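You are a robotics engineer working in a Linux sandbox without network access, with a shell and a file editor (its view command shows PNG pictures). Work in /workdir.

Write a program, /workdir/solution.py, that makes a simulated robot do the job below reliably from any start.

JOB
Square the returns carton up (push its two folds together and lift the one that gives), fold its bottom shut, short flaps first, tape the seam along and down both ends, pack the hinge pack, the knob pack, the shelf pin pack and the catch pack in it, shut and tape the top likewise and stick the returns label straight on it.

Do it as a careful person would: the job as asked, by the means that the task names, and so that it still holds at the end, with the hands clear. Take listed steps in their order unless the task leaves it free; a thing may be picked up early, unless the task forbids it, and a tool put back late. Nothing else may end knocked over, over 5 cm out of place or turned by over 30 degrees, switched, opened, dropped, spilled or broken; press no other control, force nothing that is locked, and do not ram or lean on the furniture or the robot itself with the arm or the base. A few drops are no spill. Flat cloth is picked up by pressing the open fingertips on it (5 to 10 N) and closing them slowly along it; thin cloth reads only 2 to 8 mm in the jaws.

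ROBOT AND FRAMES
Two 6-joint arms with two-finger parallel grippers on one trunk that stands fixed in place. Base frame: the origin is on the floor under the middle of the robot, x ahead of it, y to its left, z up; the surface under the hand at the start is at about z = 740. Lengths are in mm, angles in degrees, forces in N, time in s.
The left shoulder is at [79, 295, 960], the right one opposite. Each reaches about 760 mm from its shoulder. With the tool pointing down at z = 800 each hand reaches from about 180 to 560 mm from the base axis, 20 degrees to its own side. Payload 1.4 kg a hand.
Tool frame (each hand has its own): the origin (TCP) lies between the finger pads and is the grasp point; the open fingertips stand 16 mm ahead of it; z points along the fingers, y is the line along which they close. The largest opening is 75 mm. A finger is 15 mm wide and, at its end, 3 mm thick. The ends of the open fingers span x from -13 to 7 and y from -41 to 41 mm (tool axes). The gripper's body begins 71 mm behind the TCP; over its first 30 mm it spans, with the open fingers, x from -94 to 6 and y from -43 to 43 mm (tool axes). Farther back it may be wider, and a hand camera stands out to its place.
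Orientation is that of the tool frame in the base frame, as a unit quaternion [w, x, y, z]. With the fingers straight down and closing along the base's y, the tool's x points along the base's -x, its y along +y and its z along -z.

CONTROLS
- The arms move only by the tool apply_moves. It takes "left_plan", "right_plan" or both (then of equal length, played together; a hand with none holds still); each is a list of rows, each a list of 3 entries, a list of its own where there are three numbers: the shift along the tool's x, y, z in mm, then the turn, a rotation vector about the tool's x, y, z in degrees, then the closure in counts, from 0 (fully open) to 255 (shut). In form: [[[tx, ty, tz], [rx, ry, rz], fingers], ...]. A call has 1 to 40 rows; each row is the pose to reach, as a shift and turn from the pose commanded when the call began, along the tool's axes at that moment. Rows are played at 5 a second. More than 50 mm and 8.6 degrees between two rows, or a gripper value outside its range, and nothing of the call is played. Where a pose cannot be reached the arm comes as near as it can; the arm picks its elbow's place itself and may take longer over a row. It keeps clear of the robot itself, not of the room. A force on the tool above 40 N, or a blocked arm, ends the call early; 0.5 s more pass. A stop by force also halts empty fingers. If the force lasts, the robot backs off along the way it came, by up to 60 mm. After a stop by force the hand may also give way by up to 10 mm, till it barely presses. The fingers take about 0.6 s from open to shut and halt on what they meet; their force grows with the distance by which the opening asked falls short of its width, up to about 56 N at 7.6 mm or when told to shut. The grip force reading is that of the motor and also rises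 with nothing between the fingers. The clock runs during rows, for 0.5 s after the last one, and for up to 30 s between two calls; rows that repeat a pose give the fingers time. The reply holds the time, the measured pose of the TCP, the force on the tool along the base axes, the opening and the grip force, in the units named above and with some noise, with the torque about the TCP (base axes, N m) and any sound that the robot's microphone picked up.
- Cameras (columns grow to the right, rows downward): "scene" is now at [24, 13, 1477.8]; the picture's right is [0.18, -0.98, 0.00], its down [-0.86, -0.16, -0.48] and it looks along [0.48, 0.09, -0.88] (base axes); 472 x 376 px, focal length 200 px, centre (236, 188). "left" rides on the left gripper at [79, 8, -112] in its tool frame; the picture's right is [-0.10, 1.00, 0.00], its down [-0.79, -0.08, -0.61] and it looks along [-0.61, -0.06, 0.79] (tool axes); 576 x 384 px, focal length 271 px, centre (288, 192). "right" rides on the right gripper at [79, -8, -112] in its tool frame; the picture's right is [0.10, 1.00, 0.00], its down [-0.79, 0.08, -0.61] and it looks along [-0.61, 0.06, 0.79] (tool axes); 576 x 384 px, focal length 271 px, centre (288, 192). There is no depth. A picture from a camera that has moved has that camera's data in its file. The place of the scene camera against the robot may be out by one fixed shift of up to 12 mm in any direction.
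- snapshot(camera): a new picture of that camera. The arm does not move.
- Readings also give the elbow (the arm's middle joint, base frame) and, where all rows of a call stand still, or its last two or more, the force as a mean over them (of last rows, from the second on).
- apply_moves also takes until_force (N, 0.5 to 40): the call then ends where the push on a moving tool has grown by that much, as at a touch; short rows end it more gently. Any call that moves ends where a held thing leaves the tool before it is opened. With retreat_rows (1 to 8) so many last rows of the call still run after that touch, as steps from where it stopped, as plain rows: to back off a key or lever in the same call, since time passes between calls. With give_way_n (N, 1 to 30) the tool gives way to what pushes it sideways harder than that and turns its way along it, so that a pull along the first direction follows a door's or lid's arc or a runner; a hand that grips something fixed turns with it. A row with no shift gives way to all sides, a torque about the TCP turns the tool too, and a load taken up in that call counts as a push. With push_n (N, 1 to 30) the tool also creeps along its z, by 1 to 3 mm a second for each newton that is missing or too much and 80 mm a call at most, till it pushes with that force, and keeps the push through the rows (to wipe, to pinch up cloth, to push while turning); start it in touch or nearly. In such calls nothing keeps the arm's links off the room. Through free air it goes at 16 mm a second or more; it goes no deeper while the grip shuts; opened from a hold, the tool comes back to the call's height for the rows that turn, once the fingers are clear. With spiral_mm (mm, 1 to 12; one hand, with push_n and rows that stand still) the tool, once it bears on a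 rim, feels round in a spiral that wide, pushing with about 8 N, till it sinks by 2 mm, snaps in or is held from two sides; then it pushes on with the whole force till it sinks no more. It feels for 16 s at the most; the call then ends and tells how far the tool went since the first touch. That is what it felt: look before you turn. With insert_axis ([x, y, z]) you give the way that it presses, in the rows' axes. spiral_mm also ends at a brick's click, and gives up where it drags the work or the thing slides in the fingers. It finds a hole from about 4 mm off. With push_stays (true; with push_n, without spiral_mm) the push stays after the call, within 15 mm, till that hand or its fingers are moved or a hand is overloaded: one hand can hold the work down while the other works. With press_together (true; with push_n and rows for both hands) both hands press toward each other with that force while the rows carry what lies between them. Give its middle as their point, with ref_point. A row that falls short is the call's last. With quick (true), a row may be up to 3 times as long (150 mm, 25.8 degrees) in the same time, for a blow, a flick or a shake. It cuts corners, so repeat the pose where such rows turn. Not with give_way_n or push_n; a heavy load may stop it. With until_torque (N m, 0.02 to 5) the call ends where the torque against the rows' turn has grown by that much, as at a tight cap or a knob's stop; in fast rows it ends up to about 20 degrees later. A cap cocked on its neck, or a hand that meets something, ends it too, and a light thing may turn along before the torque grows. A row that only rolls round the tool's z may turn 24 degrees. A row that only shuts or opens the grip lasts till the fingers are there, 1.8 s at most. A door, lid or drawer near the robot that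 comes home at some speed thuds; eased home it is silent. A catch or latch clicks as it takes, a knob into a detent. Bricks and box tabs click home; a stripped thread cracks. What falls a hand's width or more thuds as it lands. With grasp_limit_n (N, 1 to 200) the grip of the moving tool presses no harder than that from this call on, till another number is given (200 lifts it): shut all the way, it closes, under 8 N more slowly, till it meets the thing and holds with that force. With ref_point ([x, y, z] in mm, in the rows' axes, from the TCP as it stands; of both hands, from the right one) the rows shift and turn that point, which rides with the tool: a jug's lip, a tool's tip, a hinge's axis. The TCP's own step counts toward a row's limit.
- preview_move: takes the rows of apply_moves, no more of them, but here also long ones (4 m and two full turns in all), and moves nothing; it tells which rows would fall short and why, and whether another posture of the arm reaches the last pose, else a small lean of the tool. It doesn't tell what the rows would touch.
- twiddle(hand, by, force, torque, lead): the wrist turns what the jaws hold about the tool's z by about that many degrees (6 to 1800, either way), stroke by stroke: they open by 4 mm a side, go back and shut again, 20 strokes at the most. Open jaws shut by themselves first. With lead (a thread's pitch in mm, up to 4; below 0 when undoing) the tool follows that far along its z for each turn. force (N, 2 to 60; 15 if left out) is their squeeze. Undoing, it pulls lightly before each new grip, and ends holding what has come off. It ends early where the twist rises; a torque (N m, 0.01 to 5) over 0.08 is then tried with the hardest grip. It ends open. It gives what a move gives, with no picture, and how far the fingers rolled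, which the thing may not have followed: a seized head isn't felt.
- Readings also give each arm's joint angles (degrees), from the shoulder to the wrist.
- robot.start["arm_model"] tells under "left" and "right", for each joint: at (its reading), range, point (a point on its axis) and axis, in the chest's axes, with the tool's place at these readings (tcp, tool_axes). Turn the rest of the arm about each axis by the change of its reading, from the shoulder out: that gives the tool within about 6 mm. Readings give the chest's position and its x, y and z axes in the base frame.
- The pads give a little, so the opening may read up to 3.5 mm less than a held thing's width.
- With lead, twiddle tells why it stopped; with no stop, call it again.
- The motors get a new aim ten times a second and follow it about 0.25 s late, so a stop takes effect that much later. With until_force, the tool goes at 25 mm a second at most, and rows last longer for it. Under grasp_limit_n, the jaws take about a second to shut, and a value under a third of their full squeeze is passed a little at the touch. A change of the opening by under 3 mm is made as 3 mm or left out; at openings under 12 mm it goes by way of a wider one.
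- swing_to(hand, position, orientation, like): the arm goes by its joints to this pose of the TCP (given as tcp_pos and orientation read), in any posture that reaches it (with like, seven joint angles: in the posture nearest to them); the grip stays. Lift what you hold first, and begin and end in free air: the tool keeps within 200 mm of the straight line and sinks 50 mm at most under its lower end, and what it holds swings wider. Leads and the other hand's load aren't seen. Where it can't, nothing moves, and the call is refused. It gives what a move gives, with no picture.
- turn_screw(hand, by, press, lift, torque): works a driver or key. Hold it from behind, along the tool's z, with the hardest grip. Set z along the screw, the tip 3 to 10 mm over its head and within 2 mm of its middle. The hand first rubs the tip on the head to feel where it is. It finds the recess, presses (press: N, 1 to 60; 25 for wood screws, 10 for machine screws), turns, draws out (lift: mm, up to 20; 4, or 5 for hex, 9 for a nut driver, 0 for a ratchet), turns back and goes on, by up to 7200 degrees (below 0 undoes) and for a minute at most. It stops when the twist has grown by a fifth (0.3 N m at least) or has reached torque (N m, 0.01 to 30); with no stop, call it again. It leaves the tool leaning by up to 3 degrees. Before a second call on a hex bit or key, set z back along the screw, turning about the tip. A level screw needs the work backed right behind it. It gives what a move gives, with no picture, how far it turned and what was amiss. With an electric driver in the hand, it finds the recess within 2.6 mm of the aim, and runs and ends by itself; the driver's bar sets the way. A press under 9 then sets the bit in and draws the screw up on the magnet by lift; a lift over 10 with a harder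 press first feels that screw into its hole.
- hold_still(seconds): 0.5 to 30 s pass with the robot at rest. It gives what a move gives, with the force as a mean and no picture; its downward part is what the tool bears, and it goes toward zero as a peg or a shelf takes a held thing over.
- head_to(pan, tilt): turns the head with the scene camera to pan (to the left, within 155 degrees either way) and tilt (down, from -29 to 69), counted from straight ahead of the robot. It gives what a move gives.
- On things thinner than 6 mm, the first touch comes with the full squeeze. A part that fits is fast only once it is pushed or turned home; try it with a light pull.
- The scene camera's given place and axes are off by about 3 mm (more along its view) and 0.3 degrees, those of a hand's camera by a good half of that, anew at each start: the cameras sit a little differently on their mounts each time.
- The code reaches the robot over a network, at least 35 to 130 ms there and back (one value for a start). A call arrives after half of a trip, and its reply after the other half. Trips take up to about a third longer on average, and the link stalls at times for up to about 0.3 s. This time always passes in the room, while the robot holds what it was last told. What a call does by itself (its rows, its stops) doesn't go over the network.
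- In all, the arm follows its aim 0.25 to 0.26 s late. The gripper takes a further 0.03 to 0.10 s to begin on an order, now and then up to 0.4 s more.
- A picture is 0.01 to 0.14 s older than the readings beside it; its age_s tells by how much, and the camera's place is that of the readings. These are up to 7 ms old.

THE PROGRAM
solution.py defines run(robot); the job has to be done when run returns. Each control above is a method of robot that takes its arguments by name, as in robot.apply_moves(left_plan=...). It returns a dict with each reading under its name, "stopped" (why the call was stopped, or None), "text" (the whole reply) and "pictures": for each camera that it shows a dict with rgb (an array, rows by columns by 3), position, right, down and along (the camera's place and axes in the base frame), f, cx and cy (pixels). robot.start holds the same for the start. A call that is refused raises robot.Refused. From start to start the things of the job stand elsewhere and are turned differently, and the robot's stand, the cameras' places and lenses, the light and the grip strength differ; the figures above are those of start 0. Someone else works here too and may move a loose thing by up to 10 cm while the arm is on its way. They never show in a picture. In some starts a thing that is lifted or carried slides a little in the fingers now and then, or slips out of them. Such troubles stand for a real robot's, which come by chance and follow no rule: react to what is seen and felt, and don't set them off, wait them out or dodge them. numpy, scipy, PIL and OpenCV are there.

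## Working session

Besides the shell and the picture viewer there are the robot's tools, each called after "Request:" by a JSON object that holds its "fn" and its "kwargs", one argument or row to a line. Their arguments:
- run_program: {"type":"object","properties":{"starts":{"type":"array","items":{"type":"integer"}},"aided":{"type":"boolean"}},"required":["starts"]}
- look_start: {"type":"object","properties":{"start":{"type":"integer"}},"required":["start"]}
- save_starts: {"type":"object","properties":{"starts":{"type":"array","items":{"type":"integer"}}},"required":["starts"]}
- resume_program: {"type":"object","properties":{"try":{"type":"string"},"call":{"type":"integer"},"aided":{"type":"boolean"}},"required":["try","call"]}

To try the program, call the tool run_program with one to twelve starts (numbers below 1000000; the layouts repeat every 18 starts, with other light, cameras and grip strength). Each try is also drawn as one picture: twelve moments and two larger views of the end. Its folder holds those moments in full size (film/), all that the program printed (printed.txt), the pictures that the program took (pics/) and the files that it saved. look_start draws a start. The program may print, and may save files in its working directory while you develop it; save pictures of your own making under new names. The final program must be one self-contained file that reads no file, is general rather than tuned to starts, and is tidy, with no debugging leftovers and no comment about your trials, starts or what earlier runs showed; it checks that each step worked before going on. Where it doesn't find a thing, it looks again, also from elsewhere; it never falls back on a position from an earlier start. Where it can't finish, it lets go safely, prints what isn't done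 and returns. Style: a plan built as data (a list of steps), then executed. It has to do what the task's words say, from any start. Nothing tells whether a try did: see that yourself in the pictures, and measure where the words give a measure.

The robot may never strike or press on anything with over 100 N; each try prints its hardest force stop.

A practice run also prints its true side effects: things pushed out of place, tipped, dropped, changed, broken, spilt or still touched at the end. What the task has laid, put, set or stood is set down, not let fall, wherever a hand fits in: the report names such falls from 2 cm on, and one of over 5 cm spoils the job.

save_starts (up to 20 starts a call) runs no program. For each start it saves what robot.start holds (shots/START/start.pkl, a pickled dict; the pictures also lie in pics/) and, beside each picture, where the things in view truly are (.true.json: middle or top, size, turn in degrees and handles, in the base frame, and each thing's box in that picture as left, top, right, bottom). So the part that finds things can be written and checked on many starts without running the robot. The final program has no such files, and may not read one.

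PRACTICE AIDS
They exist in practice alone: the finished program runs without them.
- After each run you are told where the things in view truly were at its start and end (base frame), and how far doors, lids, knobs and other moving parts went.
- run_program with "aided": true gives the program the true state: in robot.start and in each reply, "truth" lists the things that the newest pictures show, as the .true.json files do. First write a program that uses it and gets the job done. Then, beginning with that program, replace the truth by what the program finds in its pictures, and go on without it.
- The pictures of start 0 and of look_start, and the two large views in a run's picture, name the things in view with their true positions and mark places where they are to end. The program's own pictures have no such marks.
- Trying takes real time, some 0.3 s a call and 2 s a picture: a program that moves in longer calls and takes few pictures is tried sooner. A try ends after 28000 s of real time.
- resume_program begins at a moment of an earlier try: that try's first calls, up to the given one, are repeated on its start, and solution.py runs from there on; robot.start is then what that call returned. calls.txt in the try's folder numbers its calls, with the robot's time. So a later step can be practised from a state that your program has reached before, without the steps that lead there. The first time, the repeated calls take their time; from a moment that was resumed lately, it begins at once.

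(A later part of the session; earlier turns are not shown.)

```bash
cd /workdir; sed -n 420,813p src/i_steps.py
```

```text
        change, = self.confirm(carton, Pose())
        paths = {hand: [way.within(change) for way in path] for hand, path in paths.items()}
        carton.guesses = [carton.at(carton.pose), carton.at(goal)]
        self.move(loose(0, 10), rest=2)
        self.move({hand: loose(0, 0)[hand] + path[:1] for hand, path in paths.items()}, step=6, rest=2)
        self.watch("squeezed")
        for k in range(1, 7):
            self.move({hand: path[k:k + 1] for hand, path in paths.items()}, step=10, turn=5, rest=1)
            self.watch(f"turn{k}")
        self.move(loose(-1, 0, 25), step=8, rest=1)
        carton.pose = change @ goal
        self.look(carton)
        if carton.pose.distance(goal)[1] > 45:
            raise Failure("the carton has not turned")

    def turn_over(self):
        """Sets the carton on its taped bottom, in two quarter turns."""
        carton = self.carton
        if carton.pose.R[2, 2] > 0.5:
            self.turn(level(420, -180, TABLE + 84, -86) @ Pose(R=rot(X, -90)))
        if carton.pose.R[2, 2] > -0.5:
            self.turn(level(385, -230, TABLE + 55, -88) @ Pose(R=rot(X, -180)))
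        carton.flip()

    def shift(self, height):
        """Both hands pinch a short flap and move the open carton to where it can be shut."""
        carton, goal = self.carton, self.work_place(height)
        if max(carton.pose.distance(goal)) < 6 or carton.folded(Carton.SHORT) > 15:
            return
        frames = [carton.pose, carton.pose + Z * 14, carton.pose.toward(goal, 0.5) + Z * 14, goal + Z * 14, goal]
        bend, slew, face = grid((0, -12, -24), range(-80, 81, 10), (1, -1))
        grips = placed(TIP, (Carton.FLAP - 26) * X, rot(Z, slew) @ axes(-X, face[:, None] * Z))
        paths = {}
        for hand in self.hands:
            key = 1, Carton.SHORT, hand.arm.side
            stages = [Stage(twin.flap(*key, bend) @ grips, bend ** 2 / 200 + slew ** 2 / 2000,
                            self.blocks(carton) + twin.blocks(key), 40 * loose, shifts=[Z * 45] * loose)
                      for twin, loose in zip(map(carton.at, frames), (1, 0, 0, 0, 1))]
            paths[hand] = self.plan_grip(stages, "move the carton", [hand])[1]
        self.both_to({hand: path[0] + Z * 45 for hand, path in paths.items()}, 50)
        for path, pose in zip(paths.values(), self.confirm(carton, *[path[0] for path in paths.values()])):
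            path[0] = pose
        self.move({hand: path[:1] for hand, path in paths.items()}, step=10, rest=2)
        self.move({hand: [Way(gap=0)] for hand in paths}, rest=4)
        self.watch("pinched")
        self.move({hand: [Way(pose, push=4 * Z) for pose in path[1:4]] for hand, path in paths.items()}, step=8, rest=2)
        self.watch("lifted")
        self.move({hand: path[4:] for hand, path in paths.items()}, step=5, rest=2)
        self.move({hand: [Way(gap=30)] for hand in paths}, rest=3)
        self.move({hand: [path[4] + Z * 45] for hand, path in paths.items()}, step=12, rest=1)
        carton.pose = goal
        self.look(carton)
        if max(carton.pose.distance(goal)) > 20:
            raise Failure("the carton has not come along")

    # ------------------------------------------------------------ packing

    def pack_grips(self, pack, pose):
        """The right hand's two poses on a pack that lies so, which suit its place in the carton."""
        length, _, height = pack.size
        end, lean = SLOTS[pack.name][2:4]
        return pose @ Pose(R=rot(Z, (0, 180))) @ Pose((end * (length / 2 - 14), 0, height / 2 - 3),
                                                      rot(Z, 180) @ DOWN @ rot(Y, lean))

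    def takes(self, pack, places):
        """The cost for the right hand of taking the pack from each of the places, in each of its two grips."""
        grips = self.pack_grips(pack, places[:, None])
        stage = grasp(Pose(grips.p.reshape(-1, 3), grips[:].R.reshape(-1, 3, 3)), 0, self.blocks(pack), pack)
        return stage.poses, rate(self.right, [stage])

    def carry(self, pack, places, cost):
        """Sets the pack down at the best of the places."""
        cost = cost + self.crowding(carried(places, pack.at(Pose()).balls() + (0, 0, 0, 22)), pack) + self.overhang(places.p - 30 * X)
        index, turn, end, along, lean = grid(np.argsort(cost)[:40], (0, 180), (0, 180), (-12, 0, 12), range(-30, 46, 15))
        index = index.astype(int)
        grips = Pose(along[:, None] * X + Z * (pack.size[2] / 2 - 3), rot(Z, end) @ DOWN @ rot(Y, -lean))
        places = places[index] @ Pose(R=rot(Z, turn))
        stages = [grasp(pack.pose @ grips, cost[index] + lean ** 2 / 400 + along ** 2 / 100, self.blocks(pack), pack),
                  grasp(places @ grips, 0, self.blocks(pack), pack)]
        hand, (start, end) = self.plan_grip(stages, f"move the {pack.name}")
        place = end @ start.inv() @ pack.pose
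        self.aside(self.other(hand))
        self.pick(hand, pack, start)
        self.put(hand, place)
        self.look(pack)

    def bring(self, pack):
        """Has the pack set down where the right hand can take it."""
        x, y, yaw = grid(range(300, 461, 20), range(-80, 81, 20), range(-90, 90, 15))
        places = level(x, y, pack.pose.p[2], yaw)
        self.carry(pack, places, 4 * self.takes(pack, places)[1].reshape(-1, 2).min(axis=1) + (x - 380) ** 2 / 3000)

    def stow(self, name):
        hand, pack, carton = self.right, self.packs[name], self.carton
        if pack not in self.things:
            return
        if self.takes(pack, pack.pose[None])[1].min() > 25:
            self.bring(pack)
        self.aside(self.left)
        poses, cost = self.takes(pack, pack.pose[None])
        if max(self.pick(hand, pack, poses[cost.argmin()])) > 10:
            raise Failure(f"the {name} has slipped")
        upright = Pose((-8, 0, 175), rot(Z, 180) @ DOWN @ rot(Y, 8))
        self.travel(hand, carton.pose @ upright)
        self.check_grip(hand)
        self.confirm(carton)
        x, y, _, _, tilt = SLOTS[name]
        _, width, height = pack.size
        low = height / 2 * cosd(tilt) + width / 2 * abs(sind(tilt))
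        end = self.pack_grips(pack, Pose((x, y, low - 47), rot(X, tilt)))[0]
        slope = Z - Y * 0.7 * sind(tilt)
        path = [upright, upright.toward(end + slope * 100, 0.55), end + slope * 60, end + Z * 20, end]
        self.release(hand, [carton.pose @ pose for pose in path])
        pack.pose = carton.pose @ Pose((x, y + 0.25 * tilt, height / 2 - 47))
        if not self.glance(pack) and not self.sees_inside(pack):
            self.seek(pack)
            raise Failure(f"the {name} is not in the carton")
        self.things.remove(pack)

    # ------------------------------------------------------------ folding flaps

    def flap_path(self, hand, kind, side, angles, back, contact, beside=None):
        """Waypoints for the shut fingers as they fold a flap of the upper end through the angles."""
        carton, stages, forces = self.carton, [], []
        beyond = Block(carton.pose @ Pose((-hand.arm.side * (205, 250)[kind], 0, 300)), (400, 900, 400))
        for k, angle in enumerate(angles):
            twin = carton.at(carton.pose)
            twin.fold(kind, max(angle, carton.angles[1, kind, side]))
            poses, cost, force = contact(twin.flap(1, kind, side, angle), angle)
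            others = beside and self.other(hand).outline(beside[k].pose, 0)
            stages.append(Stage(poses, cost, self.blocks(carton) + twin.blocks() + [beyond] * (not beside), 0, others,
                                shifts=[Z * 35] * (angle == back)))
            forces.append(force * (k > 1))
        return [Way(pose, 0, force, TIP) for pose, force in zip(self.plan(hand, stages, "fold the flaps"), forces)]

    def stroke(self, kind, angles, back, contact, rest, least):
        """Both hands push a pair of flaps through the angles, come back to one of them, and lift off."""
        if self.carton.folded(kind) >= least:
            return
        side = (-1, 1)[kind]
        first = self.flap_path(self.left, kind, side, angles, back, contact)
        paths = {self.left: first, self.right: self.flap_path(self.right, kind, -side, angles, back, contact, first)}
        self.both_to({hand: path[0].pose for hand, path in paths.items()})
        change, = self.confirm(self.carton, Pose())
        paths = {hand: [way.within(change) for way in path] for hand, path in paths.items()}
        for k in range(1, len(angles)):
            self.move({hand: path[k:k + 1] for hand, path in paths.items()}, step=10, rest=1)
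            self.watch(angles[k])
        k = angles.index(back)
        self.move({hand: [Way(way.pose, at=TIP) for way in path[:k - 1:-1]] + [path[k].pose + Z * 35]
                   for hand, path in paths.items()}, step=10, rest=1)
        self.carton.fold(kind, rest)
        self.look_at_flaps()
        if self.carton.folded(kind) < least:
            raise Failure("a flap has not stayed folded")

    def tip_short(self):
        self.stroke(Carton.SHORT, (-20, 0, 22, 44, 66), 22, wedge, 30, 16)

    def fold_short(self, over):
        self.stroke(Carton.SHORT, (12, 33, 55, 80, 100, 118, over), 80, press, rest_angle(over), 60)

    def straddle(self, hand, kind, spots, twin, others=None):
        """The pose in which the open fingertips hold a pair of flaps down, best at the first of the spots."""
        carton = self.carton
        index, lean, slew, flip = grid(range(len(spots)), range(-70, 71, 5), (-10, -5, 0, 5, 10), (1, -1))
        R = rot(Z, slew + 90 * kind - 90) @ rot(Y, lean) @ axes(-Z, flip[:, None] * Y)
        top = np.column_stack([np.array(spots)[index.astype(int)], np.full(len(index), (51, 55)[kind])])
        poses = carton.pose @ touching(top, Z, R)
        blocks = self.blocks(carton) + twin.blocks(*[(1, k, side) for k in {0, kind} for side in (1, -1)])
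        stage = Stage(poses, index + slew ** 2 / 20 + lean ** 2 / 400, blocks, 75, others, shifts=[Z * (45, 70)[kind]])
        return self.plan(hand, [stage], "hold the flaps down")[0]

    def plan_swing(self, side, angles, hands=None, others=None):
        """A hand and its poses that pinch a long flap and turn it through the angles and back to its rest."""
        carton, key = self.carton, (1, Carton.LONG, side)
        out, along, slew, face = grid((48, 58), (-84, -60, -30, 0, 30, 60, 84), range(-110, 111, 10), (1, -1))
        grips = placed(TIP, out[:, None] * X + along[:, None] * Y, rot(Z, slew) @ axes(-X, face[:, None] * Z))
        blocks = self.blocks(carton) + carton.blocks(key)
        stages = []
        for k, angle in enumerate([*angles, rest_angle(angles[-1])]):
            poses, loose = carton.flap(*key, angle) @ grips, k in (0, len(angles))
            open_end = np.minimum((Carton.FLAP - out) / np.maximum(cosd(slew), 0.01),
                                  (108 - along * np.sign(slew)) / np.maximum(np.abs(sind(slew)), 0.01))
            stages.append(Stage(poses, (open_end - 24) ** 2 / 200, blocks, (4, 36)[loose], others if k < 3 else None,
                                shifts=[-50 * poses.R[..., 2]] * loose))
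        return self.plan_grip(stages, "fold a long flap", hands)

    def fold_long(self, side):
        """Pinches a long flap and folds it in. For the first, the other hand holds the short flaps down."""
        carton, holder, key = self.carton, self.right, (1, Carton.LONG, side)
        angles = (carton.angles[key], 22, 45, 60, 74)
        if angles[0] >= 20:
            return
        if side == 1:
            twin = carton.at(carton.pose)
            twin.angles[key] = 45
            hold = self.straddle(holder, Carton.SHORT, [(0, y) for y in (-10, 0, -20, 10, -30, 20)], twin)
            hand, poses = self.plan_swing(side, angles, [self.left], holder.outline(hold, 75))
            self.aside(hand)
            self.travel(holder, hold + Z * 45, 75)
            hold, *poses = self.confirm(carton, hold, *poses)
            self.go(holder, hold - Z * 10, step=10, rest=2)
            self.watch("held")
        else:
            hand, poses = self.plan_swing(side, angles)
            self.aside(self.other(hand))
        self.travel(hand, poses[0] @ Pose(-50 * Z), 40)
        if side != 1:
            poses = self.confirm(carton, *poses)
        self.go(hand, poses[0], step=12, rest=2)
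        self.go(hand, Way(gap=0), rest=4)
        self.watch("pinched")
        self.go(hand, *poses[1:3], step=8, turn=5, rest=2)
        self.watch(45)
        if side == 1:
            self.go(holder, hold + Z * 35, step=15)
            self.aside(holder)
        self.go(hand, *poses[3:5], step=8, turn=5, rest=2)
        self.watch(74)
        self.go(hand, poses[3], poses[5], step=10, rest=1)
        self.go(hand, Way(gap=36), rest=3)
        self.go(hand, poses[5] @ Pose(-50 * Z), step=15, rest=1)
        carton.angles[key] = rest_angle(angles[-1])
        carton.fold(Carton.SHORT, 85)
        self.look_at_flaps()
        if carton.angles[key] < 20:
            raise Failure("a long flap has not stayed folded")

    def crease_long(self):
        self.stroke(Carton.LONG, (8, 32, 52, 72, 91), 52, press, 47, 40)

    # ------------------------------------------------------------ taping

    def gun_at(self, *station):
        return self.carton.pose @ at_roller(*station[:3]) @ self.right.grip

    def roll(self, *stations, **options):
        """Runs the roller through stations (s, z, tilt, push along the seam, push up)."""
        at = self.right.grip.inv() @ Gun.ROLLER
        ways = [Way(self.gun_at(s, z, tilt), 0, self.carton.pose.R @ vec(along, 0, up), at)
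                for s, z, tilt, along, up in stations]
        self.go(self.right, *ways, **{"step": 9, "turn": 4, "rest": 1, **options})

    def swept(self, *stations):
        return np.vstack([self.right.outline(self.gun_at(*station)) for station in stations])

    def pin(self, hand, spots, others):
        """The pose in which the shut fingers bear down on one of the spots on the shut carton."""
        R = ATTITUDES[slant(ATTITUDES, Z) < 52]
        index, spot = grid(range(len(R)), range(len(spots))).astype(int)
        top = np.column_stack([spots, np.full(len(spots), 55)])
        stage = Stage(self.carton.pose @ touching(top[spot], Z, R[index]), slant(R[index], Z) ** 2 / 600,
                      self.blocks(), 0, others, shifts=[Z * 25])
        return self.plan(hand, [stage], "hold the carton", keep=600)[0]

    def tape(self):
        """Rolls one strip up the right end, along the seam and down the left end, while the left hand holds the carton."""
        left, right, carton, gun = self.left, self.right, self.carton, self.gun
        if carton.taped:
            return
        self.aside(left)
        if max(self.pick(right, gun, gun.pose @ WORK_GRIP)) > 8:
            raise Failure("the tape gun has slipped")
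        twin = carton.at(carton.pose)
        twin.fold(Carton.LONG, 90)
        hold = self.straddle(left, Carton.LONG, [(x, 0) for x in (-70, -60, -80, -50)], twin, self.swept((30, 67, 3)))
        self.travel(left, hold + Z * 70, 75)
        hold, = self.confirm(carton, hold)
        self.go(left, hold + Z * 40, Way(hold + Z * 15, push=-8 * Z, at=TIP), Way(hold, push=-18 * Z, at=TIP),
                step=8, rest=2)
        carton.fold(Carton.LONG, 90)
        self.travel(right, self.gun_at(165, -14, 3))
        self.glance(carton)
        self.check_grip(right)
        self.roll((140, -14, 3, 0, 0), (126, -14, 3, -7, 0), rest=2)
        self.roll((126, 42, 3, -7, 0), (127, 52, 3, -2, 0), (127, 70, 3, 0, 0), (108, 69, 3, 0, 0), (100, 66, 3, 0, -8))
        self.watch("first")
        self.roll((40, 66, 3, 0, -9))
        self.watch("top")
        self.go(left, Way(hold), hold + Z * 50, step=12)
        self.aside(left)
        for station in (-10, 64, 30, 0, -9), (-50, 63, 60, 0, -8), (-80, 63, 84, 0, -8):
            self.roll(station)
            self.watch("tilted")
        last = [(-104, 63, 85, 0, -8), (-110, 66, 85, 0, -1), (-140, 66, 85, 0, 0), (-140, 36, 85, 0, 0),
                (-126, 36, 85, 6, 0), (-126, -20, 85, 6, 0)]
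        pin = self.pin(left, grid((-60, -30, 0, 30), (-60, -30)).T, self.swept((-80, 67, 84), *last))
        self.travel(left, pin + Z * 25, 0)
        self.go(left, pin, Way(pin, push=-16 * Z, at=TIP), step=8, rest=1)
        for station in last:
            self.roll(station)
            self.watch("last")
        self.roll((-130, -14, 85, 0, 0))
        self.go(left, Way(pin), pin + Z * 25, step=12)
        self.aside(left)
        self.roll((-140, -14, 55, 0, 0), (-175, 10, 40, 0, 0), (-175, 100, 30, 0, 0), step=15, turn=6)
        self.put(right, gun.rest)
        self.inspect_tape()

    def inspect_tape(self):
        carton = self.carton
        carton.fold(Carton.SHORT, 90), carton.fold(Carton.LONG, 90)
        carton.taped = True
        bare = self.bare_of_tape()
        if bare:
            carton.taped = False
            raise Failure("there is no tape on the " + " and the ".join(bare))

    # ------------------------------------------------------------ the label

    def label_place(self):
        """Where the label belongs: on the near half of the top."""
        return self.carton.pose @ Pose((0, -39, 55), rot(Z, -90)) @ Pose(-Label.mark)

    def label_holds(self, grip):
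        """The left hand's poses as it lays the label, far end first, and backs off."""
        stations = ((40, 25, 0, 30), (40, 25, 0, 8), (40, 25, 0, 0), (25, 27, 0, 0), (12, 30, 0, 0), (4, 30, 0, 0),
                    (4, 30, 26, 4), (4, 30, 60, 45))
        return [self.label_place() @ Pose((0, 100 - 100 * cosd(chord) - back, 100 * sind(chord) + up), rot(X, -tilt)) @ grip
                for chord, tilt, back, up in stations]

    def label_at(self, pose):
        """Whether the scene camera sees the label lying so."""
        label = Label("label", pose)
        found, shown = likeness(self.picture("scene"), label.looks()[0].balls(8)[:, :3], label.colour)
        return found.sum() > 0.4 * shown.sum() > 0

    def take_label(self):
        hand, offered = self.left, Feeder.LABEL.pose @ Pose(-Label.mark)
        if hand.thing or self.label_at(self.label_place()):
            return
        if not self.label_at(self.feeder.pose @ offered):
            self.look(self.feeder)
        tilt, slew, face = grid((15, 20, 25, 30), range(-60, 61, 10), (1, -1))
        grips, back = placed(TIP, (0, 0, 0), rot(Z, slew) @ axes(Y, face[:, None] * Z)), -self.feeder.pose.R[:, 1]
        start = self.feeder.pose @ offered @ Pose(R=rot(X, -tilt)) @ grips
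        stages = [Stage(start, tilt / 10 + slew ** 2 / 200, self.blocks(self.feeder), 30, shifts=[back * 40, Z * 80])]
        stages += [Stage(poses, 0, self.blocks(self.carton)) for poses in self.label_holds(grips)]
        _, (start, laying, *_) = self.plan_grip(stages, "take the label", [hand])
        self.travel(hand, start + back * 40, 30)
        start, = self.confirm(self.feeder, start)
        self.go(hand, start, step=8, rest=2)
        grip, now = self.label_holds(Pose())[0].inv() @ laying, hand.pose()
        miss = self.feeder.pose.R.T @ (now @ TIP - start @ TIP) * (1, 1, 0)
        grip = grip.turned(Z, rotvec(now.R @ start.R.T)[2], grip @ TIP) + miss
        self.go(hand, Way(gap=0), rest=4)
        self.go(hand, start + Z * 10 + back * 5, start + Z * 35 + back * 20, start + Z * 80 + back * 30, step=7, rest=1)
        hand.hold(Label("label", Pose()), grip)
        self.travel(hand, self.label_holds(grip)[0], without=[self.carton])
        if self.label_at(self.feeder.pose @ offered):
            hand.let_go()
            raise Failure("the label has stayed on the feeder")

    def stick_label(self):
        """Lays the label down, holds it with the right fingertips while the left ones slip out, and presses it on."""
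        left, right, carton = self.left, self.right, self.carton
        if not left.thing:
            return
        holds, miss = self.label_holds(left.grip), np.zeros(3)
        self.travel(left, holds[0], without=[carton])
        holds = self.confirm(carton, *holds)
        for pose in holds[1:2] + holds[1:6]:
            self.go(left, pose - miss, step=5, rest=2)
            self.watch(f"miss {left.pose().p - pose.p}")
            miss += 0.7 * (left.pose() @ TIP - pose @ TIP) * (1, 1, 0)
        left.let_go()
        pin = self.pin(right, [(12, -39)], left.outline())
        self.travel(right, pin + Z * 25, 0)
        self.go(right, pin, Way(pin, push=-14 * Z, at=TIP), step=8, rest=1)
        self.go(left, Way(gap=12), rest=3)
        self.go(left, holds[6] - miss, step=4, rest=2)
        self.go(left, holds[7], step=10)
        self.aside(left)
        self.go(right, Way(pin), pin + Z * 14, step=10)
        for along in (26, -12, -50):
            spot = pin + carton.pose.R[:, 0] * along
            self.go(right, spot + Z * 14, spot, Way(spot, push=-12 * Z, at=TIP), step=8, rest=2)
            self.go(right, Way(spot), spot + Z * 14, step=10)
        self.go(right, spot + Z * 40)

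    def inspect_label(self):
        self.aside()
        self.look(self.carton)
        label = Label("label", self.label_place())
        label.turn = 30
        found, share = hunt(label, [self.picture("scene")], [], label.pose @ label.mark, 40)
        place = self.label_place().inv() @ found.pose
        self.watch(f"label {share:.2f} {place @ label.mark - label.mark} {place.yaw:.1f}")
        if share < label.sure or abs(place.yaw) > 10:
            raise Failure("the label is not seen to lie straight on the carton")

    def watch(self, tag):
        pass
```

```bash
cd /workdir; cat src/j_run.py src/h_look.py
```

```text
from i_steps import *


# ---------------------------------------------------------------- the plan and its execution

# Each step: what it does, and its actions. An action skips what is done already and checks its own result.
PLAN = [
    ("find the things", [("survey",)]),
    ("lay the tape gun ready", [("park_gun",)]),
    ("square the carton up", [("make_room",), ("slide",), ("square",)]),
    ("stand it bottom up", [("stand_up",)]),
    ("fold the bottom shut", [("shift", 134), ("tip_short",), ("fold_short", 142),
                              ("fold_long", 1), ("fold_long", -1), ("crease_long",)]),
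    ("tape the bottom", [("tape",)]),
    ("turn the carton over", [("turn_over",)]),
    *[(f"pack the {name}", [("stow", name)]) for name in SLOTS],
    ("fold the top shut", [("shift", 55), ("tip_short",), ("fold_short", 134),
                           ("fold_long", 1), ("fold_long", -1), ("crease_long",)]),
    ("tape the top", [("tape",)]),
    ("stick the label on", [("take_label",), ("stick_label",), ("inspect_label",)]),
    ("put the tape gun back", [("return_gun",)]),
]
ATTEMPTS = 6


class Worker(Job):
    """Carries out steps, and starts a step afresh when something has gone wrong in it."""

    def __init__(self, robot):
        super().__init__(robot)
        self.lost = []

    def withdraw(self, hand):
        """Takes the push off, opens empty fingers a little, and backs off the way that has most room."""
        now = hand.pose()
        gap = hand.aim.gap if hand.thing else min(75, hand.gap + 16)
        self.go(hand, Way(now, gap), rest=2)
        ways = unit(np.array([Z, Z - now.R[:, 2], -now.R[:, 2]]))
        stages = [Stage(now + ways * far, 0, self.blocks(*self.lost), gap, leeway=15) for far in (20, 40, 60)]
        cost = sum(rate(hand, [stage]) for stage in stages)
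        if hand.arm.inverse(now + ways[cost.argmin()] * 60)[1] > 3:
            self.go(hand, now + ways[cost.argmin()] * 60, step=15, rest=1)

    def free_hands(self):
        """Notes what has been dropped, takes the hands off the work, and sets down what they still hold."""
        for hand in self.hands:
            if not hand.thing:
                hand.let_go()
            elif abs(hand.gap + 2 - hand.thing.width) > 8:
                self.lost.append(hand.thing)
                hand.let_go()
        for hand in self.hands:
            self.withdraw(hand)
        for hand in self.hands:
            if hand.thing in self.things:
                self.put(hand, hand.thing.rest)
        self.aside()

    def recover(self):
        self.free_hands()
        if self.carton in self.things:
            self.look(self.carton)
            if self.carton.pose.R[2, 2] > 0.9:
                self.look_at_flaps()
        while self.lost:
            thing = self.lost[-1]
            if isinstance(thing, Pack) and self.carton.pose.R[2, 2] > 0.9 and self.sees_inside(thing):
                self.things.remove(thing)
            elif thing in self.things:
                self.seek(thing)
            self.lost.pop()

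    def act(self, action, *details):
        getattr(self, action)(*details)
        self.carton.guesses = []

    def carry_out(self, words, actions):
        for attempt in range(ATTEMPTS):
            try:
                if attempt:
                    self.recover()
                for action in actions:
                    self.act(*action)
                return True
            except (Failure, self.robot.Refused) as trouble:
                print(f"{words}: {trouble}")
        return False

    def work(self, plan):
        """Returns the steps that are not done."""
        left = list(plan)
        while left and self.carry_out(*left[0]):
            left.pop(0)
        self.carry_out("take the hands away", [("free_hands" if left else "aside",)])
        return left


def run(robot):
    left = Worker(robot).work(PLAN)
    print("Not done: " + "; ".join(words for words, _ in left) if left else "The job is done.")
from g_fit import *


# ---------------------------------------------------------------- looking

# Postures from which the hands' cameras see the table in overlapping views, with all joints well apart.
VIEWS = {"left": [(57, 29, 93, 76, 126, 49), (-7, -35, 135, 50, 63, 75), (-7, -32, 146, 46, 55, 90),
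                  (38, 39, 102, -21, 42, 96), (40, 49, 55, 70, 40, -2), (50, 46, 63, 70, 110, -85),
                  (52, 7, 135, -21, 99, -103)],
         "right": [(38, 35, 75, 48, 44, 33), (-50, 6, 148, 22, 20, 102), (-84, -2, 137, 21, 45, 107),
                   (15, 27, 97, 77, 137, 39), (78, -35, 145, 74, 150, -40), (42, 15, 116, 23, 75, -105),
                   (-8, 4, 111, 63, 80, -23)]}
CLEARLY = 0.68
CAMERA, SIGHT = vec(79, 0, -113), unit((-0.3, 0, 0.95))

PACKS = {"hinge pack": ((85, 52, 40), (-0.6, -0.41, -0.52)), "knob pack": ((70, 50, 38), (-0.6, -0.55, 0)),
         "shelf pin pack": ((80, 45, 30), (-0.6, 0.6, -0.16)), "catch pack": ((65, 50, 35), (-0.5, 0.39, 0.27))}


class Unseen(Thing):
    """The space that the hands keep out of while the things on the table are not known."""
    parts = [box((450, 0, 780), (600, 1800, 76)), box((630, -150, 873), (200, 700, 280)),
             box((400, 450, 1100), (1200, 100, 900))]


class Eyes(Bench):
    """Finds the things and keeps track of them."""

    def __init__(self, robot):
        super().__init__(robot)
        self.table, self.leaflet = Table("table", Pose(Z * TABLE)), Leaflet("leaflet", level(0, 0, TABLE + 133, -90))
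        self.carton, self.feeder = Carton("carton"), Feeder("label feeder", Pose(Z * (TABLE + 37)))
        self.gun = Gun("tape gun", Pose(Z * (TABLE + 29)))
        self.packs = {name: Pack(name, *looks) for name, looks in PACKS.items()}

    def picture(self, camera, subject=None):
        return Picture(self.robot.snapshot(camera=camera)["pictures"][camera], camera, self, subject)

    def pictures_of(self, thing):
        """New pictures from the scene camera and from each hand's camera that has the thing in view."""
        rays = [hand.pose().inv() @ thing.balls(60)[:, :3] - CAMERA for hand in self.hands]
        return [self.picture("scene")] + [self.picture(hand.name, thing) for hand, ray in zip(self.hands, rays)
                                          if np.mean((unit(ray) @ SIGHT > 0.8) & (norm(ray) < 520)) > 0.15]

    def screens(self, thing):
        return [block for other in self.things if other not in (thing, self.table) for block in other.looks()]

    def aside(self, *hands):
        """Takes the hands high up, out of the scene camera's view."""
        for hand in hands or self.hands:
            pose = hand.arm.forward(vec(0, -30, 75, 60, 90, 0))
            if max(hand.aim.pose.distance(pose)) > 5:
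                self.travel(hand, pose, rest=0)

    def tour(self):
        """Pictures of the whole table from the hands' cameras, and last from the scene camera."""
        pictures, unseen = [], Unseen("unseen", Pose())
        self.things.append(unseen)
        self.aside(self.right)
        for hand in self.hands:
            for view in VIEWS[hand.name]:
                pose = hand.arm.forward(vec(*view))
                if clearance(hand.outline(pose, 75), self.blocks()) > 4:
                    self.travel(hand, pose, None if hand.thing else 75)
                    pictures.append(self.picture(hand.name))
            self.aside(hand)
        self.things.remove(unseen)
        return pictures + [self.picture("scene")]

    def peek(self, target, toward=-Z, distances=(250, 300, 350), hands=None):
        """A picture of the target from a hand's camera that looks about in the given direction."""
        rays = ATTITUDES @ SIGHT
        off = np.degrees(np.arccos(np.clip(rays @ unit(toward), -1, 1)))
        index, distance = grid(np.flatnonzero(off < 45), distances)
        index = index.astype(int)
        poses = placed(CAMERA, target - rays[index] * distance[:, None], ATTITUDES[index])
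        stage = Stage(poses, off[index] ** 2 / 40 + (distance - distances[0]) / 20, self.blocks(), 75, leeway=-15)
        hand, (pose,) = self.plan_grip([stage], "look", hands)
        self.aside(self.other(hand))
        self.travel(hand, pose, None if hand.thing else 75)
        return self.picture(hand.name)

    def spots(self, thing, pictures):
        return spots_of(thing, pictures, self.table.looks()[0], self.screens(thing), 3)

    def find(self, thing, pictures, variants):
        """Searches the whole table for the thing. True if the pictures surely show it."""
        others, options = self.screens(thing), []
        for twin in variants:
            if not thing.colour:
                found, _ = hunt(twin, pictures[-1:], others, (500, -180), 300)
                options.append(fit(found, best_views(found, pictures, 6), others))
                continue
            for spot in self.spots(twin, pictures):
                options.append(hunt(twin, pictures, others, spot, 20 + 0.6 * norm(twin.parts[0].half)))
                if options[-1][1] > CLEARLY + 0.08:
                    break
        return self.accept(thing, *likeliest(options), pictures)

    def accept(self, thing, found, share, pictures):
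        if share > thing.sure:
            vars(thing).update(vars(found))
        return share > thing.sure

    def survey(self):
        self.robot.head_to(pan=-10, tilt=62)
        self.things = []
        pictures = self.tour()
        for camera, tint in self.tints.items():
            seen = [picture.colours(MAP[40:300:6, 120:780:6]) for picture in pictures if picture.camera == camera]
            tint += np.median(np.vstack([colours[shown] for colours, shown in seen]), axis=0)
        self.find(self.carton, pictures[-1:], [self.carton])
        calibrate(self, pictures, self.carton.blocks())
        for thing in (self.table, self.carton, self.leaflet, self.feeder, self.gun, *self.packs.values()):
            if not self.find(thing, pictures, [thing]):
                self.seek(thing, pictures)
            self.things.append(thing)
        self.carton.turn = 60

    def glance(self, thing):
        """Corrects the thing's pose from new pictures, with the hands where they are. True if it is seen."""
        pictures = self.pictures_of(thing)
        return self.accept(thing, *fit(thing, pictures, self.screens(thing)), pictures)

    def look(self, thing):
        """Finds the thing anew: at its place, near it, and at last from elsewhere. Returns how it has moved."""
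        before, pictures, screens = thing.pose, self.pictures_of(thing), self.screens(thing)
        options = [fit(thing, pictures, screens)]
        if options[0][1] < CLEARLY:
            options += [hunt(twin, pictures, screens, twin.pose @ twin.mark, 125) for twin in thing.variants()]
        if not self.accept(thing, *likeliest(options), pictures):
            self.seek(thing)
            raise Moved(f"the {thing.name} had to be looked for")
        return thing.pose @ before.inv()

    def seek(self, thing, pictures=()):
        """Looks for the thing with the hands out of the way, then closely at likely spots, and at last all over."""
        self.aside()
        pictures = [*pictures, self.picture("scene")]
        if self.find(thing, pictures, thing.variants()):
            return
        for spot in self.spots(thing, pictures) if thing.colour and self.leaflet in self.things else ():
            with contextlib.suppress(Failure):
                pictures.insert(0, self.peek(spot))
                if self.find(thing, pictures, thing.variants()):
                    return
        if not self.find(thing, self.tour(), thing.variants()):
            raise Failure(f"the {thing.name} is not to be seen")

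    def look_at_flaps(self):
        """Finds the carton and its upper flaps, however far these are from where they should be."""
        carton, angles = self.carton, np.arange(-24, 93, 4)
        self.look(carton)
        if carton.taped:
            return
        pictures, screens = self.pictures_of(carton), self.screens(carton)
        covered = max(carton.angles[1, Carton.LONG, side] for side in (1, -1)) > 20
        for key in itertools.product([1], (Carton.SHORT, Carton.LONG)[int(covered):], (1, -1)):
            others = carton.blocks(key) + screens
            score = np.array([support(carton.leaf(key, angle), pictures, others) for angle in angles])
            if score.max() > max(0.33, score[np.abs(angles - carton.angles[key]) < 7].max(initial=0) + 0.15):
                carton.angles[key] = float(angles[score.argmax()])

    def sees_inside(self, pack):
        """Whether a look into the open carton shows the pack's colour."""
        x, y = grid(range(-104, 105, 3), range(-76, 77, 3))
        points = self.carton.pose @ np.column_stack([x, y, np.full(len(x), -10)])
        found, _ = likeness(self.peek(points.mean(axis=0), -Z, (300, 330, 360), [self.right]), points, pack.colour)
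        return (found > 0.3).sum() > 10

    def bare_of_tape(self):
        """The parts of the carton's upper seam and end walls on which no tape is seen."""
        carton, across = self.carton, np.outer((-9, -3, 3, 9, -58, -46, 46, 58), Y)

        def covered(picture, stations):
            colours, shown = picture.colours(carton.pose @ (stations[:, None] + across))
            redder = colours[:, :4, 1].mean(axis=1) - colours[:, 4:, 1].mean(axis=1)
            return (redder > 0.06) & shown.all(axis=1)

        self.aside()
        self.look(carton)
        bare = []
        for name, stations, out, hand in (("seam", line((-100, 0, 55), (100, 0, 55), 11), Z, self.left),
                                          ("left end", line((-114, 0, 42), (-114, 0, 22), 3), -X, self.left),
                                          ("right end", line((114, 0, 42), (114, 0, 22), 3), X, self.right)):
            seen = covered(self.picture("scene"), stations) if out is Z else np.zeros(len(stations), bool)
            for steep in (0.8, 0.4):
                if not seen.all():
                    seen |= covered(self.peek(carton.pose @ stations.mean(axis=0), -carton.pose.R @ (out + Z * steep),
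                                              (200, 250, 300), [hand]), stations)
            bare += [name] * int((~seen).sum() > 1)
        return bare

    def confirm(self, thing, *poses):
        """The poses, which were planned for the thing, adjusted to where it is now."""
        before, parts = thing.pose, thing.parts
        change = self.look(thing)
        shift, turn = before.distance(thing.pose)
        if shift > 12 or turn > 8 or thing.parts is not parts:
            raise Moved(f"the {thing.name} has moved")
        return [change @ pose for pose in poses]

    def check_grip(self, hand):
        """Finds how the held thing sits in the jaws. Returns by how many mm and degrees it has slipped."""
        thing, tool, before = hand.thing, hand.pose(), hand.grip
        pictures, screens = self.pictures_of(thing), self.screens(thing)
        options = []
        for along, out, pitch in [(0, 0, 0), *itertools.product((-12, 0, 12), (0, 12), (-16, 0, 16))]:
            def held(x):
                return thing.at(nudged(tool, x + (along, 0, out, 0, pitch, 0)) @ before.inv())

            x, share, _ = refine(lambda x: held(x).looks(), (8, 3, 8, 2, 8, 3), pictures, screens, (8, 5, 3, 1.5))
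            options.append((share, held(x), np.hypot(*held(x).pose.distance(thing.pose))))
            if share > 0.75:
                break
        share, found, _ = max(options, key=lambda option: option[0] - option[2] / 300)
        if self.accept(thing, found, share, pictures):
            hand.hold(thing, thing.pose.inv() @ tool)
        return before.distance(hand.grip)
```

```bash
cd /workdir; cat sm lg drall dev/tr.py dev/ed.py dev/mos.py; python3 dev/tr.py 099_start24 268 292
```

```text
#!/usr/bin/env python3
# summary of the last n runs' logs: troubles and big errors only
import sys,glob,re
n=int(sys.argv[1]) if len(sys.argv)>1 else 1
for d in sorted(glob.glob('/workdir/runs/*'))[-n:]:
    print('##',d[14:]); last=''; seen={}
    try: L=open(d+'/log.txt').read().split('\n')
    except Exception as e: print(e); continue
    for l in L:
        s=l.strip()
        if s.startswith('=='): last=s[3:].split(', clock')[0].replace(' at call','@'); continue
        if s.startswith(('STEP','##','[','plan','grip','gauge','!!','STOP')) or not s: continue
        if s.startswith('look'):
            m=re.search(r'ERR ([-\d ]+)\|([-\d ]+)',s); sh=float(s.split()[3]); mv=[float(x) for x in s.split('moved')[1].split()]
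            e=max(abs(float(x)) for x in m.group(1).split()) if m else 0; a=abs(float(m.group(2).split()[2])) if m else 0
            if e<7 and a<5 and sh>.62 and mv[0]<20 and mv[1]<15: continue
        m=re.match(r'\d+ (\w+) true (\S+) (\S+) (\S+) .*aim (\S+) (\S+) (\S+)',s)
        if m and max(abs(float(m[k])-float(m[k+3])) for k in(2,3,4))<17: continue
        if s.startswith('anchor') or s.endswith("['heard: snap']"): continue
        if s.startswith('slip'):
            if max(float(x) for x in s.split()[1:3])<8: continue
        if s.startswith(('TEXT','(between')) and not re.search('thud|crack|tear|snap|crush|left the',s): continue
        key=re.sub(r'[-\d. ]','',s)[:40]; seen[key]=seen.get(key,0)+1
        if seen[key]>3: continue
        print(' ',('('+last+') ' if last else '')+s[:int(sys.argv[2]) if len(sys.argv)>2 else 150]); last=''
#!/bin/bash
d=$(ls -d /workdir/runs/* | tail -${1:-1} | head -1); echo $d; cat $d/log.txt | cut -c1-${2:-190}
#!/bin/bash
export OMP_NUM_THREADS=1
L=(${@:-$(seq 0 17)}); h=$(( (${#L[@]}+1)/2 ))
python3 -u ./dr ${L[@]:0:$h} > /tmp/dA.txt 2>&1 & 
: > /tmp/dB.txt; [ ${#L[@]} -gt 1 ] && python3 -u ./dr ${L[@]:$h} > /tmp/dB.txt 2>&1; wait
cat /tmp/dA.txt /tmp/dB.txt | sed -e 's/= survey //; s/= \(make_room\|square\|tip_short\|fold_short [0-9]*\|fold_long -*1\|crease_long\|stow [a-z ]*pack\|lay_over\|set_upright\) //g; s/ 769 / /; s/ 746 / /; s/ 874 / /; s/ 795 / /; s/= //g' | tr '\n' ' ' | sed 's/#### layout/\n/g; s/   */  /g' | cut -c1-${W:-420}
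# tr.py RUN a b : hands' tips in the carton's frame, lag and force, from saved states
import sys; sys.path.insert(0,'/workdir/dev')
from rp import *
r=Replay(sys.argv[1]); a,b=map(int,sys.argv[2:4])
for k in sorted(r.mem):
    if a<=k<=b:
        S=pickle.loads(zlib.decompress(r.mem[k]))[1]
        print(k,' || '.join(f'{I(h.pose()@TIP)} lag {I(h.aim.pose@TIP-h.pose()@TIP)} F {I(h.force)} z {I(h.pose().R[:,2]*10)}' for h in S['hands']))
def sub(f,a,b,n=1):
    f='/workdir/src/'+f if '/' not in f else f
    import glob; f=glob.glob(f+'*')[0] if not f.endswith('.py') else f
    s=open(f).read(); assert s.count(a)>=1,(f,a); assert n==0 or s.count(a)==1,('many',f,a); open(f,'w').write(s.replace(a,b))
# mos.py out files... : mosaic, 2 columns
import sys,cv2,numpy as np
ims=[cv2.resize(cv2.imread(f),(576,384)) for f in sys.argv[1:]]
ims+=[0*ims[0]]*(len(ims)%2)
cv2.imwrite('/tmp/a.png',np.vstack([np.hstack(ims[k:k+2]) for k in range(0,len(ims),2)]))
268 311 298 1303 lag -0 2 -4 F 0 -1 -1 z 10 -0 -2 || 460 -273 973 lag -1 1 -2 F -0 0 2 z 2 5 -9
269 456 -2 866 lag -2 -2 2 F 0 0 2 z 4 -9 -2 || 459 -273 972 lag -1 1 -1 F -0 -0 0 z 2 5 -9
271 456 -2 866 lag -2 -2 2 F 0 -0 2 z 4 -9 -2 || 468 -287 868 lag 2 1 0 F -2 3 2 z 2 9 -4
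275 452 -20 864 lag 3 1 3 F -1 0 3 z 3 -9 -2 || 469 -271 864 lag 2 -0 3 F 2 -3 -2 z 2 9 -4
276 455 -31 868 lag 0 1 -1 F -2 15 1 z 4 -9 -2 || 470 -259 864 lag -0 -2 3 F 1 -15 -1 z 2 9 -4
277 455 -29 882 lag 0 -0 7 F -1 12 -4 z 3 -9 -1 || 470 -258 883 lag -0 -3 6 F 1 -12 -3 z 2 9 -4
278 443 -40 904 lag -1 1 7 F -2 14 -4 z 2 -10 -2 || 461 -268 909 lag -3 -3 2 F 2 -14 -2 z 2 9 -3
279 429 -49 904 lag 0 1 7 F -2 14 -3 z 1 -10 -2 || 449 -277 911 lag -3 -3 1 F -0 -10 -1 z 2 9 -3
280 417 -57 885 lag -1 -0 3 F -4 15 0 z 1 -10 -3 || 437 -285 892 lag -3 -3 -3 F -0 -11 1 z 2 9 -3
281 408 -69 850 lag -4 5 -3 F -4 9 1 z -1 -9 -4 || 421 -291 848 lag 1 -6 -1 F -1 -4 1 z 2 9 -3
282 405 -78 835 lag -2 14 -13 F -2 1 1 z -2 -9 -4 || 415 -286 824 lag 7 -11 -1 F -2 2 1 z 1 9 -3
283 404 -40 820 lag -2 1 2 F 4 -2 -2 z -2 -9 -4 || 427 -322 823 lag -3 1 -0 F -1 3 2 z 2 9 -3
287 317 296 1306 lag -6 5 -7 F 0 -0 -2 z 10 -0 -2 || 426 -322 823 lag -2 0 -1 F 0 2 1 z 2 9 -3
289 314 299 1303 lag -4 2 -3 F -1 0 2 z 10 0 -2 || 310 -299 1294 lag 3 -1 4 F -1 -0 0 z 10 0 -3
291 316 297 1303 lag -1 1 -1 F -0 1 -2 z 10 -0 -2 || 309 -301 1294 lag 4 1 4 F 0 -0 1 z 10 0 -3
292 258 298 1320 lag -2 1 -3 F 0 0 -2 z 10 -0 -2 || 309 -301 1294 lag 4 1 4 F -0 -2 0 z 10 0 -3
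```

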